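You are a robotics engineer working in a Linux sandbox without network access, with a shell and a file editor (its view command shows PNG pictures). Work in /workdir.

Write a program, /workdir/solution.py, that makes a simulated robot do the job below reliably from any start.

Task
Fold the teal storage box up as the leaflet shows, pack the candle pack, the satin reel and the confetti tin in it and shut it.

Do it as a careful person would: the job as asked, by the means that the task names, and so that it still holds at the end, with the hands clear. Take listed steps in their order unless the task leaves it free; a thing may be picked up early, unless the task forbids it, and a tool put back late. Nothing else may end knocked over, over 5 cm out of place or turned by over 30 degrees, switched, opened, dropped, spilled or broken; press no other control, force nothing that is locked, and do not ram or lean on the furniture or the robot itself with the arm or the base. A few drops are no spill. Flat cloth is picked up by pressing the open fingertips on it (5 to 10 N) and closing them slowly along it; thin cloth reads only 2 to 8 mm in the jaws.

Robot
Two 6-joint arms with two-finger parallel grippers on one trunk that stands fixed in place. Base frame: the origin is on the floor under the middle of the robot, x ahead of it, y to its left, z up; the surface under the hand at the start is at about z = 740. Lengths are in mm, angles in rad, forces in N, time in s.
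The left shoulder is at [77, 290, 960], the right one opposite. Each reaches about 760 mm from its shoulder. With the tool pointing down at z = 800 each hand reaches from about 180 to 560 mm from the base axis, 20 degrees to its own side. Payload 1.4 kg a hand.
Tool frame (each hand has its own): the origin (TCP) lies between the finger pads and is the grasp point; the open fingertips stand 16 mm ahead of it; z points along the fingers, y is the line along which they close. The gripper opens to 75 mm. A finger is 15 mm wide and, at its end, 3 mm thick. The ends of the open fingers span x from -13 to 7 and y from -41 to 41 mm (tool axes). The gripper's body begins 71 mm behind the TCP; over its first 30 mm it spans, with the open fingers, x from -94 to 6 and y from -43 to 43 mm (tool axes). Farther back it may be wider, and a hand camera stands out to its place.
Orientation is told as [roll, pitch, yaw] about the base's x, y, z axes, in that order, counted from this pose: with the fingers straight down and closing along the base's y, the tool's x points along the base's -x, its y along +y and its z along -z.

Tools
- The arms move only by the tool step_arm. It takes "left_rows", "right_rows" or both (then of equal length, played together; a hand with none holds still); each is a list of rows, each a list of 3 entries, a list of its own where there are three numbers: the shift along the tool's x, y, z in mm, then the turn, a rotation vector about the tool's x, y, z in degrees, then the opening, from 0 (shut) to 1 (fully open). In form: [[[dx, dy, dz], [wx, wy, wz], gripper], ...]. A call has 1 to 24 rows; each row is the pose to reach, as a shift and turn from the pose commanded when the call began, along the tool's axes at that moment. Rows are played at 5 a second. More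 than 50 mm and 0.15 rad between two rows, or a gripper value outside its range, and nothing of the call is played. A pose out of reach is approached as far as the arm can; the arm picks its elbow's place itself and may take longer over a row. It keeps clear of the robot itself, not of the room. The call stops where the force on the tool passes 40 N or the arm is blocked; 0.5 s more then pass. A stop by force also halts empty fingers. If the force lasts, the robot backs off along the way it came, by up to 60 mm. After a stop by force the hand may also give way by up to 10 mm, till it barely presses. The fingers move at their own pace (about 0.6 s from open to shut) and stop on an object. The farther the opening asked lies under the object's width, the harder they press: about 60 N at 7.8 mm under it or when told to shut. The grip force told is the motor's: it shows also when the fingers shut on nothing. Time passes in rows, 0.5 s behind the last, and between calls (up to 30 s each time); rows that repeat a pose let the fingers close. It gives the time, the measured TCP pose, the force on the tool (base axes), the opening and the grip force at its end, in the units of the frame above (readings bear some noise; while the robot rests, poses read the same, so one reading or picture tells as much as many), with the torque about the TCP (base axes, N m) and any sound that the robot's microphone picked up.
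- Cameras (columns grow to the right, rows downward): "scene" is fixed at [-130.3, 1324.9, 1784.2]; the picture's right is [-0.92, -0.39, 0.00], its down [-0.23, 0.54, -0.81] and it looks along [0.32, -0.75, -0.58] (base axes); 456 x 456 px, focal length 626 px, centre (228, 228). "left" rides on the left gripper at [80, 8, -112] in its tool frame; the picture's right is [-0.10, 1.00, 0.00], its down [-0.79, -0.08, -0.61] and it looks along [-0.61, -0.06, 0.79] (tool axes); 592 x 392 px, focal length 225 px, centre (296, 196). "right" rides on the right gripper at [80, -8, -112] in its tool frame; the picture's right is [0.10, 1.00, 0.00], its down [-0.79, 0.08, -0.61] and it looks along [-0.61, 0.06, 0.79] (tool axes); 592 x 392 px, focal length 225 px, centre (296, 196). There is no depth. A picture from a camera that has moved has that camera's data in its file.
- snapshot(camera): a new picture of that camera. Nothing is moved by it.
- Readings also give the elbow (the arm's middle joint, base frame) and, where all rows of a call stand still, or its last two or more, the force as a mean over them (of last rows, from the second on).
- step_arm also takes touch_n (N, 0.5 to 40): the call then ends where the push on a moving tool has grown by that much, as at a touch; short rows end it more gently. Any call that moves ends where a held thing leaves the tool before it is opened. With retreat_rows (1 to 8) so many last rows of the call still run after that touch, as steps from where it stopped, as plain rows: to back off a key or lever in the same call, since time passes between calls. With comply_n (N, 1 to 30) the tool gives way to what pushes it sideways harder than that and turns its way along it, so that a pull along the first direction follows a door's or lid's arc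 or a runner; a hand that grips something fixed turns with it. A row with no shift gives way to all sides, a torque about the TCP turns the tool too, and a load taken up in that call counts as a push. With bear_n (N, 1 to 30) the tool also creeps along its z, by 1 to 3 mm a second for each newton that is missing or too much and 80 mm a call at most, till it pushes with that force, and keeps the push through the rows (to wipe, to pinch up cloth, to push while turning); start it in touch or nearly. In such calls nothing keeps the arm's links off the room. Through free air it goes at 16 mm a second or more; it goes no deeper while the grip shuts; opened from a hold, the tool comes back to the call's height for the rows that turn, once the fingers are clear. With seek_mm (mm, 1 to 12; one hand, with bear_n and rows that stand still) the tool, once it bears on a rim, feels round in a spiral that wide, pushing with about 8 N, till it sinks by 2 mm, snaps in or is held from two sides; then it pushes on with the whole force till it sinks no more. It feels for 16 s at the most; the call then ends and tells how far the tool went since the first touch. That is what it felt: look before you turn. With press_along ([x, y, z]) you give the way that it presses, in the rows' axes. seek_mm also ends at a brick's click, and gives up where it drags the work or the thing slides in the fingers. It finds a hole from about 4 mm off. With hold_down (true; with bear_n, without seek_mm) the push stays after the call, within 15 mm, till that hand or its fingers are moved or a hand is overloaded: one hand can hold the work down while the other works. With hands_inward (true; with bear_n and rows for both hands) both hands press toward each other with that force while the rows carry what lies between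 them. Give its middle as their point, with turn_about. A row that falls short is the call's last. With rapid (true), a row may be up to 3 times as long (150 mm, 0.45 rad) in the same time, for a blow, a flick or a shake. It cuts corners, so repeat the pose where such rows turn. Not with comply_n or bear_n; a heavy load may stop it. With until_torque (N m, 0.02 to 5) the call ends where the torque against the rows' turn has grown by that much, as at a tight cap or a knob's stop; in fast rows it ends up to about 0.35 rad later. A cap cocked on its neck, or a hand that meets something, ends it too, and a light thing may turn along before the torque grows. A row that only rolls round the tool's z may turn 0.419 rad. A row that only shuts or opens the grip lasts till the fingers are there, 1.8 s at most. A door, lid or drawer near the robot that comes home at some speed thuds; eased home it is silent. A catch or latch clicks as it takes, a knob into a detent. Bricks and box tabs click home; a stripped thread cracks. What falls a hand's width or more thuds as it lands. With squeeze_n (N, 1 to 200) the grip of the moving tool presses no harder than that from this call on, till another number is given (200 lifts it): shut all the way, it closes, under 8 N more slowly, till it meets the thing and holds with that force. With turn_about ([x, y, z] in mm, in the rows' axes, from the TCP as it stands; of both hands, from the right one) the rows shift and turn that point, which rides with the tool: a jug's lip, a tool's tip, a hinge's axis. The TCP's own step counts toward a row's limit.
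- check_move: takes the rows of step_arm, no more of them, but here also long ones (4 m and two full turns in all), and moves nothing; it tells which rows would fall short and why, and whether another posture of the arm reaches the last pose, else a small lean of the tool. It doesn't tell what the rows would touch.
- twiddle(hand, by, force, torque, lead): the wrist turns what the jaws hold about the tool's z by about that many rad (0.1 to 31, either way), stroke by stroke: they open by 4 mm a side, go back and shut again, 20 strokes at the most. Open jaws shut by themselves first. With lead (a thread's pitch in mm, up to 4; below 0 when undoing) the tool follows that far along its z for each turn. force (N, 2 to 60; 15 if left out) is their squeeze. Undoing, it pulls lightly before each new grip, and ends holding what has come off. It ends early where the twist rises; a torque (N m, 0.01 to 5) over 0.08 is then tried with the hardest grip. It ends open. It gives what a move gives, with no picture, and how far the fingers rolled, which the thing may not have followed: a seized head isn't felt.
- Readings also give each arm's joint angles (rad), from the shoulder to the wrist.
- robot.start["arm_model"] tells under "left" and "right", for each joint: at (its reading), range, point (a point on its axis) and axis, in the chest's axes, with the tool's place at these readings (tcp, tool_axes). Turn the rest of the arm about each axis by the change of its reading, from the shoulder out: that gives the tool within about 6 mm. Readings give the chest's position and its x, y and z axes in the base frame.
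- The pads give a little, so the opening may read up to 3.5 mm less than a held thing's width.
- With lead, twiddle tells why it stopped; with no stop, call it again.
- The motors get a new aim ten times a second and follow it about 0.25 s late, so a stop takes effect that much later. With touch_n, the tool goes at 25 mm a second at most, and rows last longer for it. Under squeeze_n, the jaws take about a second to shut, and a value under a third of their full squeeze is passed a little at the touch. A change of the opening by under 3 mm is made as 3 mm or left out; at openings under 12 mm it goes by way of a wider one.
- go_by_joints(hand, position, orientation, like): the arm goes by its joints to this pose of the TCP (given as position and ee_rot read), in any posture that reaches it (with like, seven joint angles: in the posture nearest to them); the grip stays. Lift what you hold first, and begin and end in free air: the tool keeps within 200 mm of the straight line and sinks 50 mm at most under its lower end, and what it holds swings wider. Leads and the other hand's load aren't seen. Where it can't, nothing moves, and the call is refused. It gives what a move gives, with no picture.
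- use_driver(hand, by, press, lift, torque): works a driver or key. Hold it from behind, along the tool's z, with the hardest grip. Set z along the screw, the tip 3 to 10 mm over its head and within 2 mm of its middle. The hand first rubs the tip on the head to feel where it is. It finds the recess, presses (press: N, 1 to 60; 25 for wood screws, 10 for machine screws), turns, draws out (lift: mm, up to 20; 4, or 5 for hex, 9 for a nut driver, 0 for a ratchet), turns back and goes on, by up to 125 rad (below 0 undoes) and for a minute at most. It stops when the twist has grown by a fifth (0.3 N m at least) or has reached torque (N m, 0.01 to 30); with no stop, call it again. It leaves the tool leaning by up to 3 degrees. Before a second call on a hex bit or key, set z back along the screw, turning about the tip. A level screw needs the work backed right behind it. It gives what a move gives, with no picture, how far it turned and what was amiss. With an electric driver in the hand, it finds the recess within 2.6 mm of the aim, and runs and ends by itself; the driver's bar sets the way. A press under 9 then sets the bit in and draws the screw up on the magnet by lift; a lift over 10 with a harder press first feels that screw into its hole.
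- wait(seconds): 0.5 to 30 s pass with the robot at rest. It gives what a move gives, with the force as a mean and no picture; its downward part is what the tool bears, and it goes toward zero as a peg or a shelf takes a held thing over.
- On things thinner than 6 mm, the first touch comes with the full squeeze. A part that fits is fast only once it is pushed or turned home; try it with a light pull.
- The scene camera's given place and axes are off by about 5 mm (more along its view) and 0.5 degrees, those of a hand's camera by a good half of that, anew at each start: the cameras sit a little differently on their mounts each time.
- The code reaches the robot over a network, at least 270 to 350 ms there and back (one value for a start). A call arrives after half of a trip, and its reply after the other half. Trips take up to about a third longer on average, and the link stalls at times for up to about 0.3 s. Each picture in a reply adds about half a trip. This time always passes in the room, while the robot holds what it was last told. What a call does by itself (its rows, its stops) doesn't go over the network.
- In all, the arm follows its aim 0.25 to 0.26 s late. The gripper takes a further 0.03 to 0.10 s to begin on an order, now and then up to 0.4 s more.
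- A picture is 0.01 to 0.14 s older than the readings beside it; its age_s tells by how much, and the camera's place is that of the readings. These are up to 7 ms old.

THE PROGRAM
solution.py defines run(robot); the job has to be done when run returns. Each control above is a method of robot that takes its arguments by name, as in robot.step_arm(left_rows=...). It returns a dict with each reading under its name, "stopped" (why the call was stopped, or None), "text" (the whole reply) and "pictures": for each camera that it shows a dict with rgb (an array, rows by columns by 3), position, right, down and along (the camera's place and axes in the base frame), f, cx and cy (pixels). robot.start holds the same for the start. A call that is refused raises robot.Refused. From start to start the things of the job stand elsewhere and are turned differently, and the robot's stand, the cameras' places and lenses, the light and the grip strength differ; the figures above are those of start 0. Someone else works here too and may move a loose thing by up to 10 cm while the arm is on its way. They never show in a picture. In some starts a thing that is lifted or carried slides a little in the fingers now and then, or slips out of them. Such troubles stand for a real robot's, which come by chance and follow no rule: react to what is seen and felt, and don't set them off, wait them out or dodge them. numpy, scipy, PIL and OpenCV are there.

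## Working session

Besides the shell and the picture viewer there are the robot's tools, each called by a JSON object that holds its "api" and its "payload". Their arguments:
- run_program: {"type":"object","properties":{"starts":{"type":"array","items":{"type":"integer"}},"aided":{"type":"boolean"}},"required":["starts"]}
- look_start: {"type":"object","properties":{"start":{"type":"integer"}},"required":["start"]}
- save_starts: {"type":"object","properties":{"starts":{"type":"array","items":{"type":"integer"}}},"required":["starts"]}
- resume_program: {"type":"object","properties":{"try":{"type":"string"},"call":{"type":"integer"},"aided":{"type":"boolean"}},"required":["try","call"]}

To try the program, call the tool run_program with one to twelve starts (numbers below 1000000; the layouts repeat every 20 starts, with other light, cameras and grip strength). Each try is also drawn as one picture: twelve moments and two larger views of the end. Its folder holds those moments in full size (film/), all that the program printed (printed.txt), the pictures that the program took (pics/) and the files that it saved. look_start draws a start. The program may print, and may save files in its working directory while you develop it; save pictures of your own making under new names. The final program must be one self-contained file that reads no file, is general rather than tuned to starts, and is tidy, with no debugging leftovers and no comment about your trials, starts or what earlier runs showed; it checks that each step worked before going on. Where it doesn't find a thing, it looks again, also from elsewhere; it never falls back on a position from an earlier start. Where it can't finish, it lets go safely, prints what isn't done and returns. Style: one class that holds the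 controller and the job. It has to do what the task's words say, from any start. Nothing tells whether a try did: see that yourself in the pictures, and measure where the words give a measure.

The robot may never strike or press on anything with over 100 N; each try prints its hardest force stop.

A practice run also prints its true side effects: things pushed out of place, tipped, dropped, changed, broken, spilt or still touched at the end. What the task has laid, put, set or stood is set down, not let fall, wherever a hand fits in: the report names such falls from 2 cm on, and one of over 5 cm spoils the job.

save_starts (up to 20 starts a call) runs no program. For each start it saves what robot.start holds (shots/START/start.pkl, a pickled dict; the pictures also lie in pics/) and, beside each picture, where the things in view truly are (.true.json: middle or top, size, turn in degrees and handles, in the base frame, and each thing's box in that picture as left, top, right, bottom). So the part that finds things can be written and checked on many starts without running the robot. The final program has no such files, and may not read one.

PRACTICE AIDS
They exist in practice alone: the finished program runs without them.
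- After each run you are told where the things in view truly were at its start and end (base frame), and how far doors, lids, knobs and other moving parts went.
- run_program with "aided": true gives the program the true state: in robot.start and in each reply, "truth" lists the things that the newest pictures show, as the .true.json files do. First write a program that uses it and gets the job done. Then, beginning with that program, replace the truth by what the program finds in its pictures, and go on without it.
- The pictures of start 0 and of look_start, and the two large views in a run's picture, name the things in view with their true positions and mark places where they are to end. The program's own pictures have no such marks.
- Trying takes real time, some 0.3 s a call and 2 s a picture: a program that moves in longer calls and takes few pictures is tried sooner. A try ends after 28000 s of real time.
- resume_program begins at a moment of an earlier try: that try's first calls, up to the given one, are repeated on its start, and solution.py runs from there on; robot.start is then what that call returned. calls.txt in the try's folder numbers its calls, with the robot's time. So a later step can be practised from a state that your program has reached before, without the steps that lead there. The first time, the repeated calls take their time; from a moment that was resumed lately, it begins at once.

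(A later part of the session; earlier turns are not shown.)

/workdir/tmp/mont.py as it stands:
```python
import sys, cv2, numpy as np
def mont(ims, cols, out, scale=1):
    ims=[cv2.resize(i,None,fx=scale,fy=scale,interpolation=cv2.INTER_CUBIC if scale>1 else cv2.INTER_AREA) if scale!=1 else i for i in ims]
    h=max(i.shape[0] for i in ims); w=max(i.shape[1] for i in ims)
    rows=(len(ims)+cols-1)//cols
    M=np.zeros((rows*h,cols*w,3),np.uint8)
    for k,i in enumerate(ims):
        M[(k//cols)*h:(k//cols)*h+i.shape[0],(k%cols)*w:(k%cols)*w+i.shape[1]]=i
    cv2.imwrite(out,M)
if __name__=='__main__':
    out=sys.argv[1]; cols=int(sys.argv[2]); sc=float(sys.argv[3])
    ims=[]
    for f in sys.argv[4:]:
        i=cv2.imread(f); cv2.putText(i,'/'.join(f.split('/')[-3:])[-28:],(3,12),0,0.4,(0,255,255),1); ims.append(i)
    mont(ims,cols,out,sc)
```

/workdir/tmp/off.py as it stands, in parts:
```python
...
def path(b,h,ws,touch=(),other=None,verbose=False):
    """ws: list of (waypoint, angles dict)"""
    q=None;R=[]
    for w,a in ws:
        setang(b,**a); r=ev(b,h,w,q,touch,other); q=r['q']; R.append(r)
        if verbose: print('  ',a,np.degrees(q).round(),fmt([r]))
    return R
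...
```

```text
truly, parts that move: teal storage box right front ear turns from 90 (shut) to 0 (open) degrees: -0 at the start, -0 to 157.3 on the way, 89.5 at the end; teal storage box front wall turns from 90 (shut) to 0 (open) degrees: 0 at the start, 0 to 123.6 on the way, 89.5 at the end; teal storage box right outer wall turns from 90 (shut) to 0 (open) degrees: -0 at the start, -0.6 to 90.5 on the way, 89.6 at the end; teal storage box right wall top turns from 90 (shut) to 0 (open) degrees: 0 at the start, -0.1 to 98.7 on the way, 79.9 at the end; teal storage box right inner wall turns from 90 (shut) to 0 (open) degrees: 0 at the start, 0 to 110.3 on the way, 99.3 at the end; teal storage box left front ear turns from 90 (shut) to 0 (open) degrees: -0 at the start, -0.5 to 161.3 on the way, 89.5 at the end; teal storage box right back ear turns from 90 (shut) to 0 (open) degrees: 0 at the start, -4.9 to 156 on the way, 89.5 at the end; teal storage box back wall turns from 90 (shut) to 0 (open) degrees: -0 at the start, -0.1 to 91.3 on the way, 90.1 at the end
Trying to shut the lid: the lid is not down
Trying to shut the lid: the lid is not down
Trying to shut the lid: the lid is not down
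Not done: shut the lid

start 23: the program ran to its end; ended at 594 s after 323 calls; force stops 0; side effects: none; picture: runs/096_start23/film.png
truly, at the start (base frame, mm): teal storage box middle [381.0, 170.0, 741.0], turned -90.0 degrees; candle pack middle [518.0, -145.0, 753.0], turned -75.0 degrees; teal storage box inside top [385.0, 170.0, 743.0], turned -90.0 degrees; satin reel middle [425.0, -164.0, 754.0], turned -88.0 degrees; confetti tin middle [347.0, -180.0, 754.0], turned -68.0 degrees; teal storage box right front ear middle [296.0, 55.0, 741.0], turned to -0.0 degrees (shut 90.0, open 0.0); teal storage box front wall middle [294.0, 170.0, 741.0], turned to 0.0 degrees (shut 90.0, open 0.0); teal storage box right outer wall middle [381.0, 46.0, 741.0], turned to -0.0 degrees (shut 90.0, open 0.0); teal storage box right wall top middle [381.0, 13.0, 741.0], turned to 0.0 degrees (shut 90.0, open 0.0); teal storage box right inner wall middle [381.0, -21.0, 741.0], turned to 0.0 degrees (shut 90.0, open 0.0); teal storage box left front ear middle [295.0, 285.0, 741.0], turned to -0.0 degrees (shut 90.0, open 0.0); teal storage box right back ear middle [467.0, 56.0, 741.0], turned to 0.0 degrees (shut 90.0, open 0.0); teal storage box back wall middle [468.0, 171.0, 741.0], turned to -0.0 degrees (shut 90.0, open 0.0); teal storage box left outer wall middle [381.0, 294.0, 741.0], turned to -0.0 degrees (shut 90.0, open 0.0); teal storage box left wall top middle [381.0, 328.0, 741.0], turned to 0.0 degrees (shut 90.0, open 0.0); teal storage box left back ear middle [467.0, 285.0, 741.0], turned to 0.0 degrees (shut 90.0, open 0.0)
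truly, at the end (base frame, mm): parts tray middle [440.0, -161.0, 745.0], turned -78.0 degrees; teal storage box left wall top middle [391.0, 143.0, 803.0], turned to 80.0 degrees (shut 90.0, open 0.0); teal storage box left outer wall middle [391.0, 146.0, 772.0], turned to 89.6 degrees (shut 90.0, open 0.0); teal storage box left inner wall middle [391.0, 139.0, 774.0], turned to 99.2 degrees (shut 90.0, open 0.0); teal storage box right wall top middle [397.0, -37.0, 803.0], turned to 80.9 degrees (shut 90.0, open 0.0); teal storage box right outer wall middle [397.0, -41.0, 772.0], turned to 89.6 degrees (shut 90.0, open 0.0); teal storage box right inner wall middle [397.0, -34.0, 774.0], turned to 98.4 degrees (shut 90.0, open 0.0); teal storage box lid middle [395.0, 53.0, 800.0], turned to 91.2 degrees (shut 90.0, open 0.0); teal storage box front wall middle [337.0, 51.0, 772.0], turned to 89.2 degrees (shut 90.0, open 0.0); dusting rag middle [779.0, -235.0, 752.0], its own corners [[701.0, -207.0, 745.0], [701.0, -271.0, 741.0], [839.0, -343.0, 741.0], [894.0, -218.0, 742.0]], 32% lying open; window rag middle [747.0, 475.0, 755.0], its own corners [[767.0, 506.0, 742.0], [808.0, 405.0, 775.0], [713.0, 376.0, 774.0], [669.0, 550.0, 744.0]], 37% lying open
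truly, parts that move: teal storage box right front ear turns from 90 (shut) to 0 (open) degrees: -0 at the start, -0 to 158.4 on the way, 89.5 at the end; teal storage box front wall turns from 90 (shut) to 0 (open) degrees: 0 at the start, 0 to 124.1 on the way, 89.2 at the end; teal storage box right outer wall turns from 90 (shut) to 0 (open) degrees: -0 at the start, -0.3 to 90.5 on the way, 89.6 at the end; teal storage box right wall top turns from 90 (shut) to 0 (open) degrees: 0 at the start, -0.1 to 98.7 on the way, 80.9 at the end; teal storage box right inner wall turns from 90 (shut) to 0 (open) degrees: 0 at the start, 0 to 111.3 on the way, 98.4 at the end; teal storage box left front ear turns from 90 (shut) to 0 (open) degrees: -0 at the start, -0.4 to 162.4 on the way, 89.5 at the end; teal storage box right back ear turns from 90 (shut) to 0 (open) degrees: 0 at the start, -7 to 154.1 on the way, 89.5 at the end; teal storage box back wall turns from 90 (shut) to 0 (open) degrees: -0 at the start, -0.3 to 91.3 on the way, 91.2 at the end
The box is folded, packed and shut.

start 24: the program ran to its end; ended at 605 s after 336 calls; force stops 0; side effects: none; picture: runs/096_start24/film.png
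truly, at the start (base frame, mm): teal storage box middle [423.0, 131.0, 741.0], turned -117.0 degrees; candle pack middle [539.0, -184.0, 753.0], turned -81.0 degrees; teal storage box inside top [427.0, 129.0, 743.0], turned -117.0 degrees; satin reel middle [445.0, -193.0, 754.0], turned -94.0 degrees; confetti tin middle [365.0, -201.0, 754.0], turned -74.0 degrees; teal storage box right front ear middle [294.0, 68.0, 741.0], turned to -0.0 degrees (shut 90.0, open 0.0); teal storage box front wall middle [346.0, 170.0, 741.0], turned to 0.0 degrees (shut 90.0, open 0.0); teal storage box right outer wall middle [366.0, 20.0, 741.0], turned to -0.0 degrees (shut 90.0, open 0.0); teal storage box right wall top middle [351.0, -10.0, 741.0], turned to 0.0 degrees (shut 90.0, open 0.0); parts tray middle [460.0, -192.0, 745.0], turned -84.0 degrees; teal storage box right inner wall middle [335.0, -39.0, 741.0], turned to 0.0 degrees (shut 90.0, open 0.0); teal storage box right back ear middle [447.0, -11.0, 741.0], turned to 0.0 degrees (shut 90.0, open 0.0); teal storage box back wall middle [501.0, 90.0, 741.0], turned to -0.0 degrees (shut 90.0, open 0.0); teal storage box left front ear middle [400.0, 272.0, 741.0], turned to -0.0 degrees (shut 90.0, open 0.0); teal storage box left outer wall middle [480.0, 241.0, 741.0], turned to -0.0 degrees (shut 90.0, open 0.0); teal storage box right lid wing middle [529.0, -42.0, 741.0], turned to 0.0 degrees (shut 90.0, open 0.0)
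truly, at the end (base frame, mm): teal storage box middle [407.0, 47.0, 741.0], turned -90.0 degrees; parts tray middle [460.0, -192.0, 745.0], turned -84.0 degrees; teal storage box left wall top middle [406.0, 138.0, 803.0], turned to 80.4 degrees (shut 90.0, open 0.0); teal storage box left outer wall middle [406.0, 141.0, 772.0], turned to 89.6 degrees (shut 90.0, open 0.0); teal storage box left inner wall middle [406.0, 134.0, 774.0], turned to 98.8 degrees (shut 90.0, open 0.0); teal storage box right wall top middle [407.0, -43.0, 803.0], turned to 79.8 degrees (shut 90.0, open 0.0); teal storage box right outer wall middle [408.0, -46.0, 772.0], turned to 89.6 degrees (shut 90.0, open 0.0); teal storage box right inner wall middle [407.0, -39.0, 774.0], turned to 99.4 degrees (shut 90.0, open 0.0); teal storage box lid middle [407.0, 47.0, 800.0], turned to 91.2 degrees (shut 90.0, open 0.0); teal storage box front wall middle [350.0, 47.0, 772.0], turned to 89.2 degrees (shut 90.0, open 0.0); dusting rag middle [779.0, -235.0, 752.0], its own corners [[701.0, -207.0, 745.0], [701.0, -272.0, 741.0], [839.0, -344.0, 741.0], [894.0, -219.0, 742.0]], 32% lying open; window rag middle [747.0, 475.0, 755.0], its own corners [[767.0, 506.0, 742.0], [808.0, 405.0, 775.0], [713.0, 375.0, 774.0], [669.0, 549.0, 744.0]], 37% lying open
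truly, parts that move: teal storage box right front ear turns from 90 (shut) to 0 (open) degrees: -0 at the start, -0 to 159.5 on the way, 89.5 at the end; teal storage box front wall turns from 90 (shut) to 0 (open) degrees: 0 at the start, 0 to 119.7 on the way, 89.2 at the end; teal storage box right outer wall turns from 90 (shut) to 0 (open) degrees: -0 at the start, -0.5 to 90.5 on the way, 89.6 at the end; teal storage box right wall top turns from 90 (shut) to 0 (open) degrees: 0 at the start, -0.1 to 98.7 on the way, 79.8 at the end; teal storage box right inner wall turns from 90 (shut) to 0 (open) degrees: 0 at the start, -0.1 to 110.5 on the way, 99.4 at the end; teal storage box right back ear turns from 90 (shut) to 0 (open) degrees: 0 at the start, -5.8 to 155.6 on the way, 89.5 at the end; teal storage box back wall turns from 90 (shut) to 0 (open) degrees: -0 at the start, -0.1 to 91.3 on the way, 91.2 at the end; teal storage box left front ear turns from 90 (shut) to 0 (open) degrees: -0 at the start, -0.3 to 162.4 on the way, 89.5 at the end
The box is folded, packed and shut.

start 25: the program ran to its end; ended at 697 s after 379 calls; force stops 0; side effects: none; picture: runs/096_start25/film.png
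truly, at the start (base frame, mm): teal storage box middle [395.0, 164.0, 741.0], turned -108.0 degrees; candle pack middle [535.0, -164.0, 753.0], turned -86.0 degrees; teal storage box inside top [399.0, 162.0, 743.0], turned -108.0 degrees; satin reel middle [440.0, -166.0, 754.0], turned -99.0 degrees; confetti tin middle [360.0, -169.0, 754.0], turned -79.0 degrees; teal storage box right front ear middle [278.0, 82.0, 741.0], turned to -0.0 degrees (shut 90.0, open 0.0); teal storage box front wall middle [313.0, 191.0, 741.0], turned to 0.0 degrees (shut 90.0, open 0.0); teal storage box right outer wall middle [356.0, 46.0, 741.0], turned to -0.0 degrees (shut 90.0, open 0.0); teal storage box right wall top middle [346.0, 14.0, 741.0], turned to 0.0 degrees (shut 90.0, open 0.0); teal storage box right inner wall middle [335.0, -18.0, 741.0], turned to 0.0 degrees (shut 90.0, open 0.0); teal storage box right back ear middle [440.0, 28.0, 741.0], turned to 0.0 degrees (shut 90.0, open 0.0); teal storage box back wall middle [478.0, 136.0, 741.0], turned to -0.0 degrees (shut 90.0, open 0.0); teal storage box left front ear middle [350.0, 300.0, 741.0], turned to -0.0 degrees (shut 90.0, open 0.0); teal storage box left outer wall middle [434.0, 281.0, 741.0], turned to -0.0 degrees (shut 90.0, open 0.0); teal storage box left wall top middle [445.0, 314.0, 741.0], turned to 0.0 degrees (shut 90.0, open 0.0); teal storage box left back ear middle [513.0, 246.0, 741.0], turned to 0.0 degrees (shut 90.0, open 0.0)
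truly, at the end (base frame, mm): teal storage box middle [398.0, 49.0, 741.0], turned -89.0 degrees; teal storage box left wall top middle [396.0, 139.0, 803.0], turned to 79.7 degrees (shut 90.0, open 0.0); parts tray middle [455.0, -166.0, 745.0], turned -89.0 degrees; teal storage box left lid wing middle [394.0, 131.0, 788.0], turned to 88.8 degrees (shut 90.0, open 0.0); teal storage box left outer wall middle [396.0, 142.0, 772.0], turned to 89.6 degrees (shut 90.0, open 0.0); teal storage box right wall top middle [400.0, -41.0, 803.0], turned to 80.3 degrees (shut 90.0, open 0.0); teal storage box right outer wall middle [400.0, -44.0, 772.0], turned to 89.6 degrees (shut 90.0, open 0.0); teal storage box right lid wing middle [398.0, -33.0, 788.0], turned to 88.8 degrees (shut 90.0, open 0.0); teal storage box lid middle [400.0, 49.0, 810.0], turned to 82.1 degrees (shut 90.0, open 0.0); teal storage box tuck flap middle [345.0, 48.0, 791.0], turned to 96.1 degrees (shut 90.0, open 0.0); teal storage box front wall middle [341.0, 48.0, 772.0], turned to 89.4 degrees (shut 90.0, open 0.0); dusting rag middle [779.0, -235.0, 752.0], its own corners [[701.0, -207.0, 745.0], [701.0, -271.0, 741.0], [839.0, -343.0, 741.0], [894.0, -218.0, 742.0]], 32% lying open
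truly, parts that move: teal storage box right front ear turns from 90 (shut) to 0 (open) degrees: -0 at the start, -0 to 156.4 on the way, 89.5 at the end; teal storage box front wall turns from 90 (shut) to 0 (open) degrees: 0 at the start, 0 to 120.8 on the way, 89.4 at the end; teal storage box right outer wall turns from 90 (shut) to 0 (open) degrees: -0 at the start, -0.4 to 90.5 on the way, 89.6 at the end; teal storage box right wall top turns from 90 (shut) to 0 (open) degrees: 0 at the start, -0.1 to 98.8 on the way, 80.3 at the end; teal storage box right inner wall turns from 90 (shut) to 0 (open) degrees: 0 at the start, 0 to 108.5 on the way, 99 at the end; teal storage box right back ear turns from 90 (shut) to 0 (open) degrees: 0 at the start, -7.1 to 155.5 on the way, 89.5 at the end; teal storage box back wall turns from 90 (shut) to 0 (open) degrees: -0 at the start, -0.1 to 91.3 on the way, 89.8 at the end; teal storage box left front ear turns from 90 (shut) to 0 (open) degrees: -0 at the start, -0.3 to 163.4 on the way, 89.5 at the end
Trying to shut the lid: the lid is not down
Trying to shut the lid: the lid is not down
Trying to shut the lid: the lid is not down
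Not done: shut the lid

start 26: the program ran to its end; ended at 578 s after 320 calls; force stops 0; side effects: none; picture: runs/096_start26/film.png
truly, at the start (base frame, mm): teal storage box middle [392.0, 119.0, 741.0], turned -91.0 degrees; candle pack middle [538.0, -184.0, 753.0], turned -86.0 degrees; teal storage box inside top [396.0, 119.0, 743.0], turned -91.0 degrees; satin reel middle [443.0, -185.0, 754.0], turned -99.0 degrees; confetti tin middle [363.0, -186.0, 754.0], turned -79.0 degrees; teal storage box front wall middle [305.0, 121.0, 741.0], turned to 0.0 degrees (shut 90.0, open 0.0); teal storage box left front ear middle [308.0, 235.0, 741.0], turned to -0.0 degrees (shut 90.0, open 0.0); teal storage box right front ear middle [304.0, 6.0, 741.0], turned to -0.0 degrees (shut 90.0, open 0.0); teal storage box left outer wall middle [393.0, 243.0, 741.0], turned to -0.0 degrees (shut 90.0, open 0.0); teal storage box right outer wall middle [390.0, -5.0, 741.0], turned to -0.0 degrees (shut 90.0, open 0.0); teal storage box left wall top middle [394.0, 277.0, 741.0], turned to 0.0 degrees (shut 90.0, open 0.0); teal storage box back wall middle [479.0, 118.0, 741.0], turned to -0.0 degrees (shut 90.0, open 0.0); teal storage box right wall top middle [389.0, -39.0, 741.0], turned to 0.0 degrees (shut 90.0, open 0.0); teal storage box left back ear middle [479.0, 233.0, 741.0], turned to 0.0 degrees (shut 90.0, open 0.0); teal storage box left inner wall middle [394.0, 310.0, 741.0], turned to 0.0 degrees (shut 90.0, open 0.0); teal storage box right back ear middle [475.0, 3.0, 741.0], turned to 0.0 degrees (shut 90.0, open 0.0)
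truly, at the end (base frame, mm): parts tray middle [458.0, -185.0, 745.0], turned -89.0 degrees; teal storage box left wall top middle [391.0, 139.0, 803.0], turned to 79.6 degrees (shut 90.0, open 0.0); teal storage box left outer wall middle [391.0, 143.0, 772.0], turned to 89.6 degrees (shut 90.0, open 0.0); teal storage box left inner wall middle [391.0, 136.0, 774.0], turned to 99.6 degrees (shut 90.0, open 0.0); teal storage box right wall top middle [397.0, -41.0, 803.0], turned to 80.1 degrees (shut 90.0, open 0.0); teal storage box right outer wall middle [397.0, -44.0, 772.0], turned to 89.6 degrees (shut 90.0, open 0.0); teal storage box right inner wall middle [397.0, -37.0, 774.0], turned to 99.1 degrees (shut 90.0, open 0.0); teal storage box lid middle [394.0, 49.0, 800.0], turned to 91.2 degrees (shut 90.0, open 0.0); teal storage box front wall middle [337.0, 47.0, 772.0], turned to 89.2 degrees (shut 90.0, open 0.0); dusting rag middle [779.0, -235.0, 752.0], its own corners [[701.0, -207.0, 745.0], [701.0, -271.0, 741.0], [839.0, -343.0, 741.0], [894.0, -218.0, 742.0]], 32% lying open
truly, parts that move: teal storage box front wall turns from 90 (shut) to 0 (open) degrees: 0 at the start, 0 to 121.8 on the way, 89.2 at the end; teal storage box left front ear turns from 90 (shut) to 0 (open) degrees: -0 at the start, -0.4 to 161.9 on the way, 89.5 at the end; teal storage box right front ear turns from 90 (shut) to 0 (open) degrees: -0 at the start, -0 to 154.9 on the way, 89.5 at the end; teal storage box left outer wall turns from 90 (shut) to 0 (open) degrees: -0 at the start, -0 to 90.5 on the way, 89.6 at the end; teal storage box right outer wall turns from 90 (shut) to 0 (open) degrees: -0 at the start, -0.4 to 90.4 on the way, 89.6 at the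 end; teal storage box left wall top turns from 90 (shut) to 0 (open) degrees: 0 at the start, -0.1 to 98.4 on the way, 79.6 at the end; teal storage box back wall turns from 90 (shut) to 0 (open) degrees: -0 at the start, -0 to 91.2 on the way, 91.2 at the end; teal storage box right wall top turns from 90 (shut) to 0 (open) degrees: 0 at the start, 0 to 98.7 on the way, 80.1 at the end
The box is folded, packed and shut.

start 27: the program ran to its end; ended at 602 s after 324 calls; force stops 0; side effects: none; picture: runs/096_start27/film.png
truly, at the start (base frame, mm): teal storage box middle [406.0, 146.0, 741.0], turned -119.0 degrees; candle pack middle [536.0, -180.0, 753.0], turned -71.0 degrees; teal storage box inside top [410.0, 144.0, 743.0], turned -119.0 degrees; satin reel middle [445.0, -207.0, 754.0], turned -84.0 degrees; confetti tin middle [368.0, -230.0, 754.0], turned -64.0 degrees; teal storage box front wall middle [330.0, 188.0, 741.0], turned to 0.0 degrees (shut 90.0, open 0.0); teal storage box right front ear middle [276.0, 86.0, 741.0], turned to -0.0 degrees (shut 90.0, open 0.0); teal storage box right outer wall middle [347.0, 37.0, 741.0], turned to -0.0 degrees (shut 90.0, open 0.0); teal storage box left front ear middle [386.0, 288.0, 741.0], turned to -0.0 degrees (shut 90.0, open 0.0); teal storage box back wall middle [483.0, 105.0, 741.0], turned to -0.0 degrees (shut 90.0, open 0.0); teal storage box left outer wall middle [466.0, 255.0, 741.0], turned to -0.0 degrees (shut 90.0, open 0.0); teal storage box right wall top middle [331.0, 8.0, 741.0], turned to 0.0 degrees (shut 90.0, open 0.0); teal storage box left wall top middle [482.0, 285.0, 741.0], turned to 0.0 degrees (shut 90.0, open 0.0); teal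 storage box right back ear middle [427.0, 5.0, 741.0], turned to 0.0 degrees (shut 90.0, open 0.0); teal storage box left back ear middle [536.0, 206.0, 741.0], turned to 0.0 degrees (shut 90.0, open 0.0); teal storage box right inner wall middle [315.0, -22.0, 741.0], turned to 0.0 degrees (shut 90.0, open 0.0)
truly, at the end (base frame, mm): parts tray middle [460.0, -203.0, 745.0], turned -74.0 degrees; teal storage box left wall top middle [399.0, 134.0, 803.0], turned to 80.0 degrees (shut 90.0, open 0.0); teal storage box left outer wall middle [398.0, 138.0, 772.0], turned to 89.6 degrees (shut 90.0, open 0.0); teal storage box left inner wall middle [399.0, 131.0, 774.0], turned to 99.3 degrees (shut 90.0, open 0.0); teal storage box right wall top middle [405.0, -46.0, 803.0], turned to 80.5 degrees (shut 90.0, open 0.0); teal storage box right outer wall middle [405.0, -49.0, 772.0], turned to 89.6 degrees (shut 90.0, open 0.0); teal storage box right inner wall middle [405.0, -42.0, 774.0], turned to 98.7 degrees (shut 90.0, open 0.0); teal storage box lid middle [402.0, 44.0, 800.0], turned to 91.2 degrees (shut 90.0, open 0.0); teal storage box front wall middle [345.0, 42.0, 772.0], turned to 89.2 degrees (shut 90.0, open 0.0); dusting rag middle [779.0, -235.0, 752.0], its own corners [[701.0, -207.0, 745.0], [701.0, -271.0, 741.0], [839.0, -343.0, 741.0], [894.0, -218.0, 742.0]], 32% lying open
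truly, parts that move: teal storage box front wall turns from 90 (shut) to 0 (open) degrees: 0 at the start, 0 to 119.5 on the way, 89.2 at the end; teal storage box right front ear turns from 90 (shut) to 0 (open) degrees: -0 at the start, -0 to 162.1 on the way, 89.5 at the end; teal storage box right outer wall turns from 90 (shut) to 0 (open) degrees: -0 at the start, -0.5 to 90.4 on the way, 89.6 at the end; teal storage box left front ear turns from 90 (shut) to 0 (open) degrees: -0 at the start, -0.4 to 161.2 on the way, 89.5 at the end; teal storage box back wall turns from 90 (shut) to 0 (open) degrees: -0 at the start, -0 to 91.3 on the way, 91.2 at the end; teal storage box left outer wall turns from 90 (shut) to 0 (open) degrees: -0 at the start, -0 to 90.5 on the way, 89.6 at the end; teal storage box right wall top turns from 90 (shut) to 0 (open) degrees: 0 at the start, -0.1 to 98.3 on the way, 80.5 at the end; teal storage box left wall top turns from 90 (shut) to 0 (open) degrees: 0 at the start, -0.1 to 98.6 on the way, 80 at the end
The box is folded, packed and shut.

start 28: the program ran to its end; ended at 593 s after 324 calls; force stops 0; side effects: none; picture: runs/096_start28/film.png
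truly, at the start (base frame, mm): teal storage box middle [431.0, 136.0, 741.0], turned -61.0 degrees; candle pack middle [523.0, -178.0, 753.0], turned -77.0 degrees; teal storage box inside top [434.0, 138.0, 743.0], turned -61.0 degrees; satin reel middle [430.0, -194.0, 754.0], turned -90.0 degrees; confetti tin middle [351.0, -208.0, 754.0], turned -70.0 degrees; teal storage box left front ear middle [300.0, 195.0, 741.0], turned to -0.0 degrees (shut 90.0, open 0.0); teal storage box front wall middle [355.0, 94.0, 741.0], turned to 0.0 degrees (shut 90.0, open 0.0); teal storage box left outer wall middle [370.0, 245.0, 741.0], turned to -0.0 degrees (shut 90.0, open 0.0); teal storage box left wall top middle [354.0, 274.0, 741.0], turned to 0.0 degrees (shut 90.0, open 0.0); teal storage box left inner wall middle [338.0, 303.0, 741.0], turned to 0.0 degrees (shut 90.0, open 0.0); teal storage box right front ear middle [412.0, -6.0, 741.0], turned to -0.0 degrees (shut 90.0, open 0.0); teal storage box left back ear middle [450.0, 278.0, 741.0], turned to 0.0 degrees (shut 90.0, open 0.0); teal storage box back wall middle [507.0, 179.0, 741.0], turned to -0.0 degrees (shut 90.0, open 0.0); teal storage box right outer wall middle [491.0, 28.0, 741.0], turned to -0.0 degrees (shut 90.0, open 0.0); teal storage box right wall top middle [507.0, -2.0, 741.0], turned to 0.0 degrees (shut 90.0, open 0.0); teal storage box right back ear middle [561.0, 78.0, 741.0], turned to 0.0 degrees (shut 90.0, open 0.0)
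truly, at the end (base frame, mm): parts tray middle [444.0, -192.0, 745.0], turned -80.0 degrees; teal storage box left wall top middle [387.0, 138.0, 803.0], turned to 79.5 degrees (shut 90.0, open 0.0); teal storage box left outer wall middle [387.0, 141.0, 772.0], turned to 89.6 degrees (shut 90.0, open 0.0); teal storage box left inner wall middle [387.0, 134.0, 774.0], turned to 99.7 degrees (shut 90.0, open 0.0); teal storage box right wall top middle [387.0, -43.0, 803.0], turned to 80.1 degrees (shut 90.0, open 0.0); teal storage box right outer wall middle [387.0, -46.0, 772.0], turned to 89.6 degrees (shut 90.0, open 0.0); teal storage box right inner wall middle [387.0, -39.0, 774.0], turned to 99.1 degrees (shut 90.0, open 0.0); teal storage box lid middle [388.0, 47.0, 800.0], turned to 91.2 degrees (shut 90.0, open 0.0); teal storage box front wall middle [330.0, 47.0, 772.0], turned to 89.2 degrees (shut 90.0, open 0.0); dusting rag middle [779.0, -235.0, 752.0], its own corners [[701.0, -207.0, 745.0], [701.0, -272.0, 741.0], [839.0, -344.0, 741.0], [894.0, -219.0, 742.0]], 32% lying open
truly, parts that move: teal storage box left front ear turns from 90 (shut) to 0 (open) degrees: -0 at the start, -0.2 to 163.8 on the way, 89.5 at the end; teal storage box front wall turns from 90 (shut) to 0 (open) degrees: 0 at the start, 0 to 123.5 on the way, 89.2 at the end; teal storage box left outer wall turns from 90 (shut) to 0 (open) degrees: -0 at the start, -0 to 90.5 on the way, 89.6 at the end; teal storage box left wall top turns from 90 (shut) to 0 (open) degrees: 0 at the start, 0 to 98 on the way, 79.5 at the end; teal storage box left inner wall turns from 90 (shut) to 0 (open) degrees: 0 at the start, 0 to 112.3 on the way, 99.7 at the end; teal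 storage box right front ear turns from 90 (shut) to 0 (open) degrees: -0 at the start, -0 to 159.2 on the way, 89.5 at the end; teal storage box left back ear turns from 90 (shut) to 0 (open) degrees: 0 at the start, -0.6 to 158.9 on the way, 89.5 at the end; teal storage box back wall turns from 90 (shut) to 0 (open) degrees: -0 at the start, -0 to 91.3 on the way, 91.2 at the end
The box is folded, packed and shut.

start 29: the program ran to its end; ended at 595 s after 320 calls; force stops 0; side effects: none; picture: runs/096_start29/film.png
truly, at the start (base frame, mm): teal storage box middle [374.0, 166.0, 741.0], turned -97.0 degrees; candle pack middle [523.0, -197.0, 753.0], turned -84.0 degrees; teal storage box inside top [378.0, 166.0, 743.0], turned -97.0 degrees; satin reel middle [428.0, -203.0, 754.0], turned -97.0 degrees; confetti tin middle [348.0, -208.0, 754.0], turned -77.0 degrees; teal storage box front wall middle [288.0, 178.0, 741.0], turned to 0.0 degrees (shut 90.0, open 0.0); teal storage box right front ear middle [274.0, 64.0, 741.0], turned to -0.0 degrees (shut 90.0, open 0.0); teal storage box right outer wall middle [358.0, 43.0, 741.0], turned to -0.0 degrees (shut 90.0, open 0.0); teal storage box right wall top middle [353.0, 10.0, 741.0], turned to 0.0 degrees (shut 90.0, open 0.0); teal storage box back wall middle [460.0, 155.0, 741.0], turned to -0.0 degrees (shut 90.0, open 0.0); teal storage box right inner wall middle [349.0, -23.0, 741.0], turned to 0.0 degrees (shut 90.0, open 0.0); teal storage box right back ear middle [444.0, 41.0, 741.0], turned to 0.0 degrees (shut 90.0, open 0.0); teal storage box left front ear middle [304.0, 292.0, 741.0], turned to -0.0 degrees (shut 90.0, open 0.0); teal storage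 box left outer wall middle [390.0, 289.0, 741.0], turned to -0.0 degrees (shut 90.0, open 0.0); parts tray middle [443.0, -202.0, 745.0], turned -87.0 degrees; teal storage box left wall top middle [394.0, 323.0, 741.0], turned to 0.0 degrees (shut 90.0, open 0.0)
truly, at the end (base frame, mm): parts tray middle [443.0, -202.0, 745.0], turned -87.0 degrees; teal storage box left wall top middle [400.0, 142.0, 803.0], turned to 79.7 degrees (shut 90.0, open 0.0); teal storage box left outer wall middle [400.0, 145.0, 772.0], turned to 89.6 degrees (shut 90.0, open 0.0); teal storage box left inner wall middle [400.0, 138.0, 774.0], turned to 99.6 degrees (shut 90.0, open 0.0); teal storage box right wall top middle [404.0, -38.0, 803.0], turned to 80.0 degrees (shut 90.0, open 0.0); teal storage box right outer wall middle [404.0, -42.0, 772.0], turned to 89.6 degrees (shut 90.0, open 0.0); teal storage box right inner wall middle [403.0, -35.0, 774.0], turned to 99.3 degrees (shut 90.0, open 0.0); teal storage box lid middle [402.0, 52.0, 800.0], turned to 91.2 degrees (shut 90.0, open 0.0); teal storage box front wall middle [345.0, 51.0, 772.0], turned to 89.2 degrees (shut 90.0, open 0.0); dusting rag middle [779.0, -235.0, 752.0], its own corners [[701.0, -207.0, 745.0], [701.0, -271.0, 741.0], [839.0, -343.0, 741.0], [894.0, -218.0, 742.0]], 32% lying open; window rag middle [747.0, 475.0, 755.0], its own corners [[767.0, 506.0, 742.0], [808.0, 405.0, 775.0], [713.0, 376.0, 774.0], [669.0, 550.0, 744.0]], 37% lying open
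truly, parts that move: teal storage box front wall turns from 90 (shut) to 0 (open) degrees: 0 at the start, 0 to 124.1 on the way, 89.2 at the end; teal storage box right front ear turns from 90 (shut) to 0 (open) degrees: -0 at the start, -0 to 157.9 on the way, 89.5 at the end; teal storage box right outer wall turns from 90 (shut) to 0 (open) degrees: -0 at the start, -0 to 90.5 on the way, 89.6 at the end; teal storage box right wall top turns from 90 (shut) to 0 (open) degrees: 0 at the start, -0.1 to 98.4 on the way, 80 at the end; teal storage box back wall turns from 90 (shut) to 0 (open) degrees: -0 at the start, -0 to 91.3 on the way, 91.2 at the end; teal storage box right inner wall turns from 90 (shut) to 0 (open) degrees: 0 at the start, -0.1 to 109.8 on the way, 99.3 at the end; teal storage box right back ear turns from 90 (shut) to 0 (open) degrees: 0 at the start, -9.4 to 156.7 on the way, 89.5 at the end; teal storage box left front ear turns from 90 (shut) to 0 (open) degrees: -0 at the start, -0.3 to 164.6 on the way, 89.5 at the end
The box is folded, packed and shut.
```

```bash
cd /workdir; ls runs/096_start22; ls runs/096_start22/pics | tr '\n' ' ' | sed 's/[0-9]*_[a-z]*.json //g' | tail -c 1500; cat show.py; tail -5 runs/096_start22/calls.txt | cut -c1-300
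```

```text
calls.txt
film
film.png
pics
printed.txt
solution.py
43_left.png 051_left.png 052_right.png 055_left.png 063_left.png 064_right.png 067_left.png 072_left.png 073_right.png 076_left.png 077_right.png 079_right.png 083_left.png 084_right.png 086_left.png 087_right.png 094_left.png 096_right.png 100_left.png 101_right.png 104_left.png 105_right.png 116_left.png 117_right.png 127_left.png 129_right.png 131_left.png 132_right.png 136_left.png 137_right.png 148_left.png 149_right.png 155_left.png 156_right.png 167_left.png 168_right.png 180_left.png 181_right.png 184_left.png 185_right.png 190_left.png 191_right.png 202_left.png 203_right.png 209_left.png 210_right.png 214_left.png 215_right.png 219_left.png 220_right.png 231_left.png 232_right.png 239_left.png 240_right.png 242_right.png 244_right.png 246_right.png 254_left.png 257_left.png 258_right.png 266_right.png 268_right.png 270_right.png 275_left.png 279_left.png 280_right.png 287_right.png 289_right.png 291_right.png 297_right.png 302_left.png 305_left.png 306_right.png 314_left.png 315_right.png 321_left.png 322_right.png 324_left.png 325_right.png 329_left.png 330_right.png 335_left.png 336_right.png 340_left.png 341_right.png 343_left.png 344_right.png 349_left.png 350_right.png 353_left.png 354_right.png 361_left.png 362_right.png 364_left.png 365_right.png 371_left.png 372_right.png 379_left.png 380_right.png 382_left.png 383_right.png 389_left.png 390_right.png 397_left.png 398_right.png 400_left.png 401_right.png 407_left.png 408_right.png 415_left.png 416_right.png #!/usr/bin/env python3
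"""show.py run cols scale calls..."""
import sys,glob,cv2
sys.path.insert(0,'/workdir/tmp')
from mont import mont
d=sorted(glob.glob(f'/workdir/runs/{sys.argv[1]}*'))[-1]; ims=[]
for c in sys.argv[4:]:
    i=cv2.imread(f'{d}/v{int(c):03d}.jpg')
    if i.shape[1]>1000: i=i[150:]
    else: i=cv2.resize(i,(634,634))
    cv2.putText(i,c,(5,35),0,1.2,(0,255,255),2); ims.append(i)
mont(ims,int(sys.argv[2]),'/workdir/tmp/a.png',float(sys.argv[3]))
364 686.9 s step_arm
365 688.9 s step_arm
366 690.7 s step_arm
367 691.1 s snapshot
368 691.7 s snapshot
```

```bash
cd /workdir; cat > pic.py <<'EOF'
#!/usr/bin/env python3
"""pic.py cols scale run:num ..."""
import sys,glob,cv2
sys.path.insert(0,'/workdir/tmp')
from mont import mont
ims=[]
for a in sys.argv[3:]:
    r,c=a.split(':')
    i=cv2.imread(glob.glob(f'/workdir/runs/{r}*/pics/{int(c):03d}_*.png')[0])
    i=cv2.rotate((255*(i/255.)**0.7).astype('u1'),cv2.ROTATE_180).copy()
    cv2.putText(i,a,(5,20),0,0.6,(0,255,255),1); ims.append(i)
mont(ims,int(sys.argv[1]),'/workdir/tmp/a.png',float(sys.argv[2]))
EOF
chmod +x pic.py; ls runs/096_start25/pics | grep png | tail -48 | tr '\n' ' '; ./pic.py 3 1 096_start22:258 096_start22:280 096_start22:306 096_start22:314 096_start22:315 096_start22:344
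```

```text
283_left.png 286_left.png 287_right.png 295_right.png 297_right.png 299_right.png 304_right.png 313_left.png 316_left.png 317_right.png 324_left.png 325_right.png 331_left.png 332_right.png 334_left.png 335_right.png 339_left.png 340_right.png 345_left.png 346_right.png 350_left.png 351_right.png 353_left.png 354_right.png 360_left.png 361_right.png 363_left.png 364_right.png 372_left.png 373_right.png 375_left.png 376_right.png 381_left.png 382_right.png 389_left.png 390_right.png 393_left.png 394_right.png 399_left.png 400_right.png 407_left.png 408_right.png 411_left.png 412_right.png 417_left.png 418_right.png 425_left.png 426_right.png 
```

View /workdir/tmp/a.png

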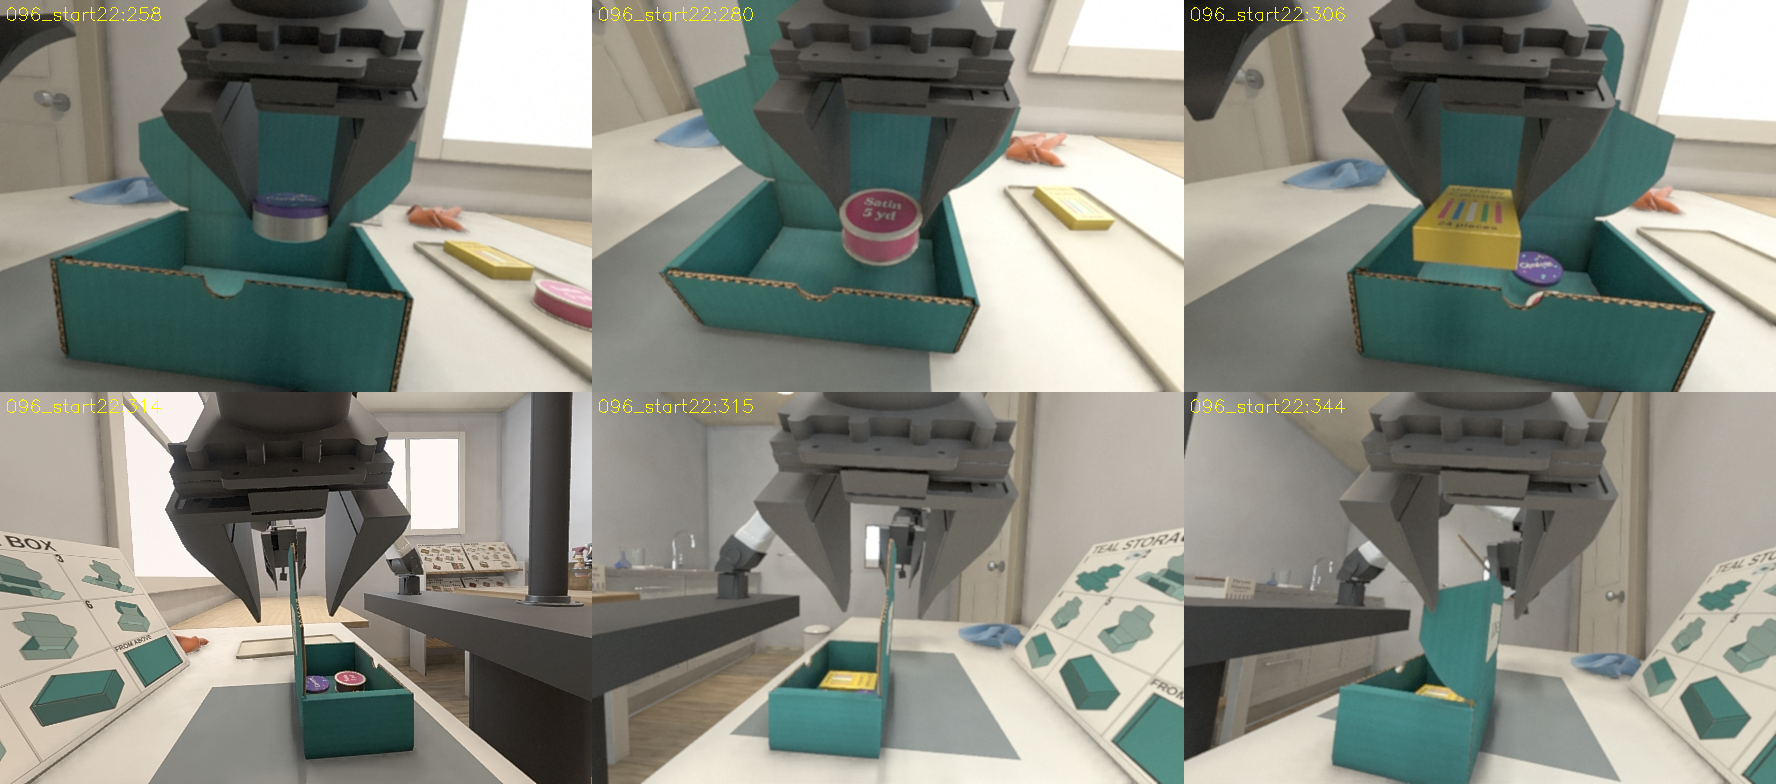

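```bash
cd /workdir; cp solution.py final_096.py; grep -n snapshot runs/096_start22/calls.txt | sed -n '68,100p' | cut -d' ' -f1 | cut -d: -f2 | tr '\n' ' '; echo; ls runs/096_start22/pics | grep -v ^000 | grep png | sed -n '68,100p' | tr '\n' ' '; echo; ls runs/096_start21/pics | grep png | sed -n '30,200p' | tr '\n' ' '; ./B "d.go(tries=1)"
```

```text
203 205 207 209 216 219 220 227 229 231 236 239 240 247 249 251 256 261 264 265 272 273 278 279 281 282 286 287 291 292 296 297 299 
240_right.png 242_right.png 244_right.png 246_right.png 254_left.png 257_left.png 258_right.png 266_right.png 268_right.png 270_right.png 275_left.png 279_left.png 280_right.png 287_right.png 289_right.png 291_right.png 297_right.png 302_left.png 305_left.png 306_right.png 314_left.png 315_right.png 321_left.png 322_right.png 324_left.png 325_right.png 329_left.png 330_right.png 335_left.png 336_right.png 340_left.png 341_right.png 343_left.png 
076_right.png 083_left.png 084_right.png 089_left.png 090_right.png 092_left.png 093_right.png 105_left.png 106_right.png 117_left.png 118_right.png 120_left.png 121_right.png 125_left.png 126_right.png 134_left.png 135_right.png 140_left.png 142_right.png 153_left.png 154_right.png 166_left.png 167_right.png 170_left.png 171_right.png 176_left.png 177_right.png 196_left.png 197_right.png 200_left.png 204_left.png 205_right.png 208_left.png 209_right.png 212_left.png 213_right.png 221_left.png 222_right.png 227_left.png 228_right.png 232_left.png 233_right.png 237_left.png 238_right.png 249_left.png 250_right.png 253_left.png 257_left.png 258_right.png 260_left.png 261_right.png 264_left.png 265_right.png 274_left.png 275_right.png 280_left.png 281_right.png 285_left.png 286_right.png 290_left.png 291_right.png 302_left.png 303_right.png 
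```

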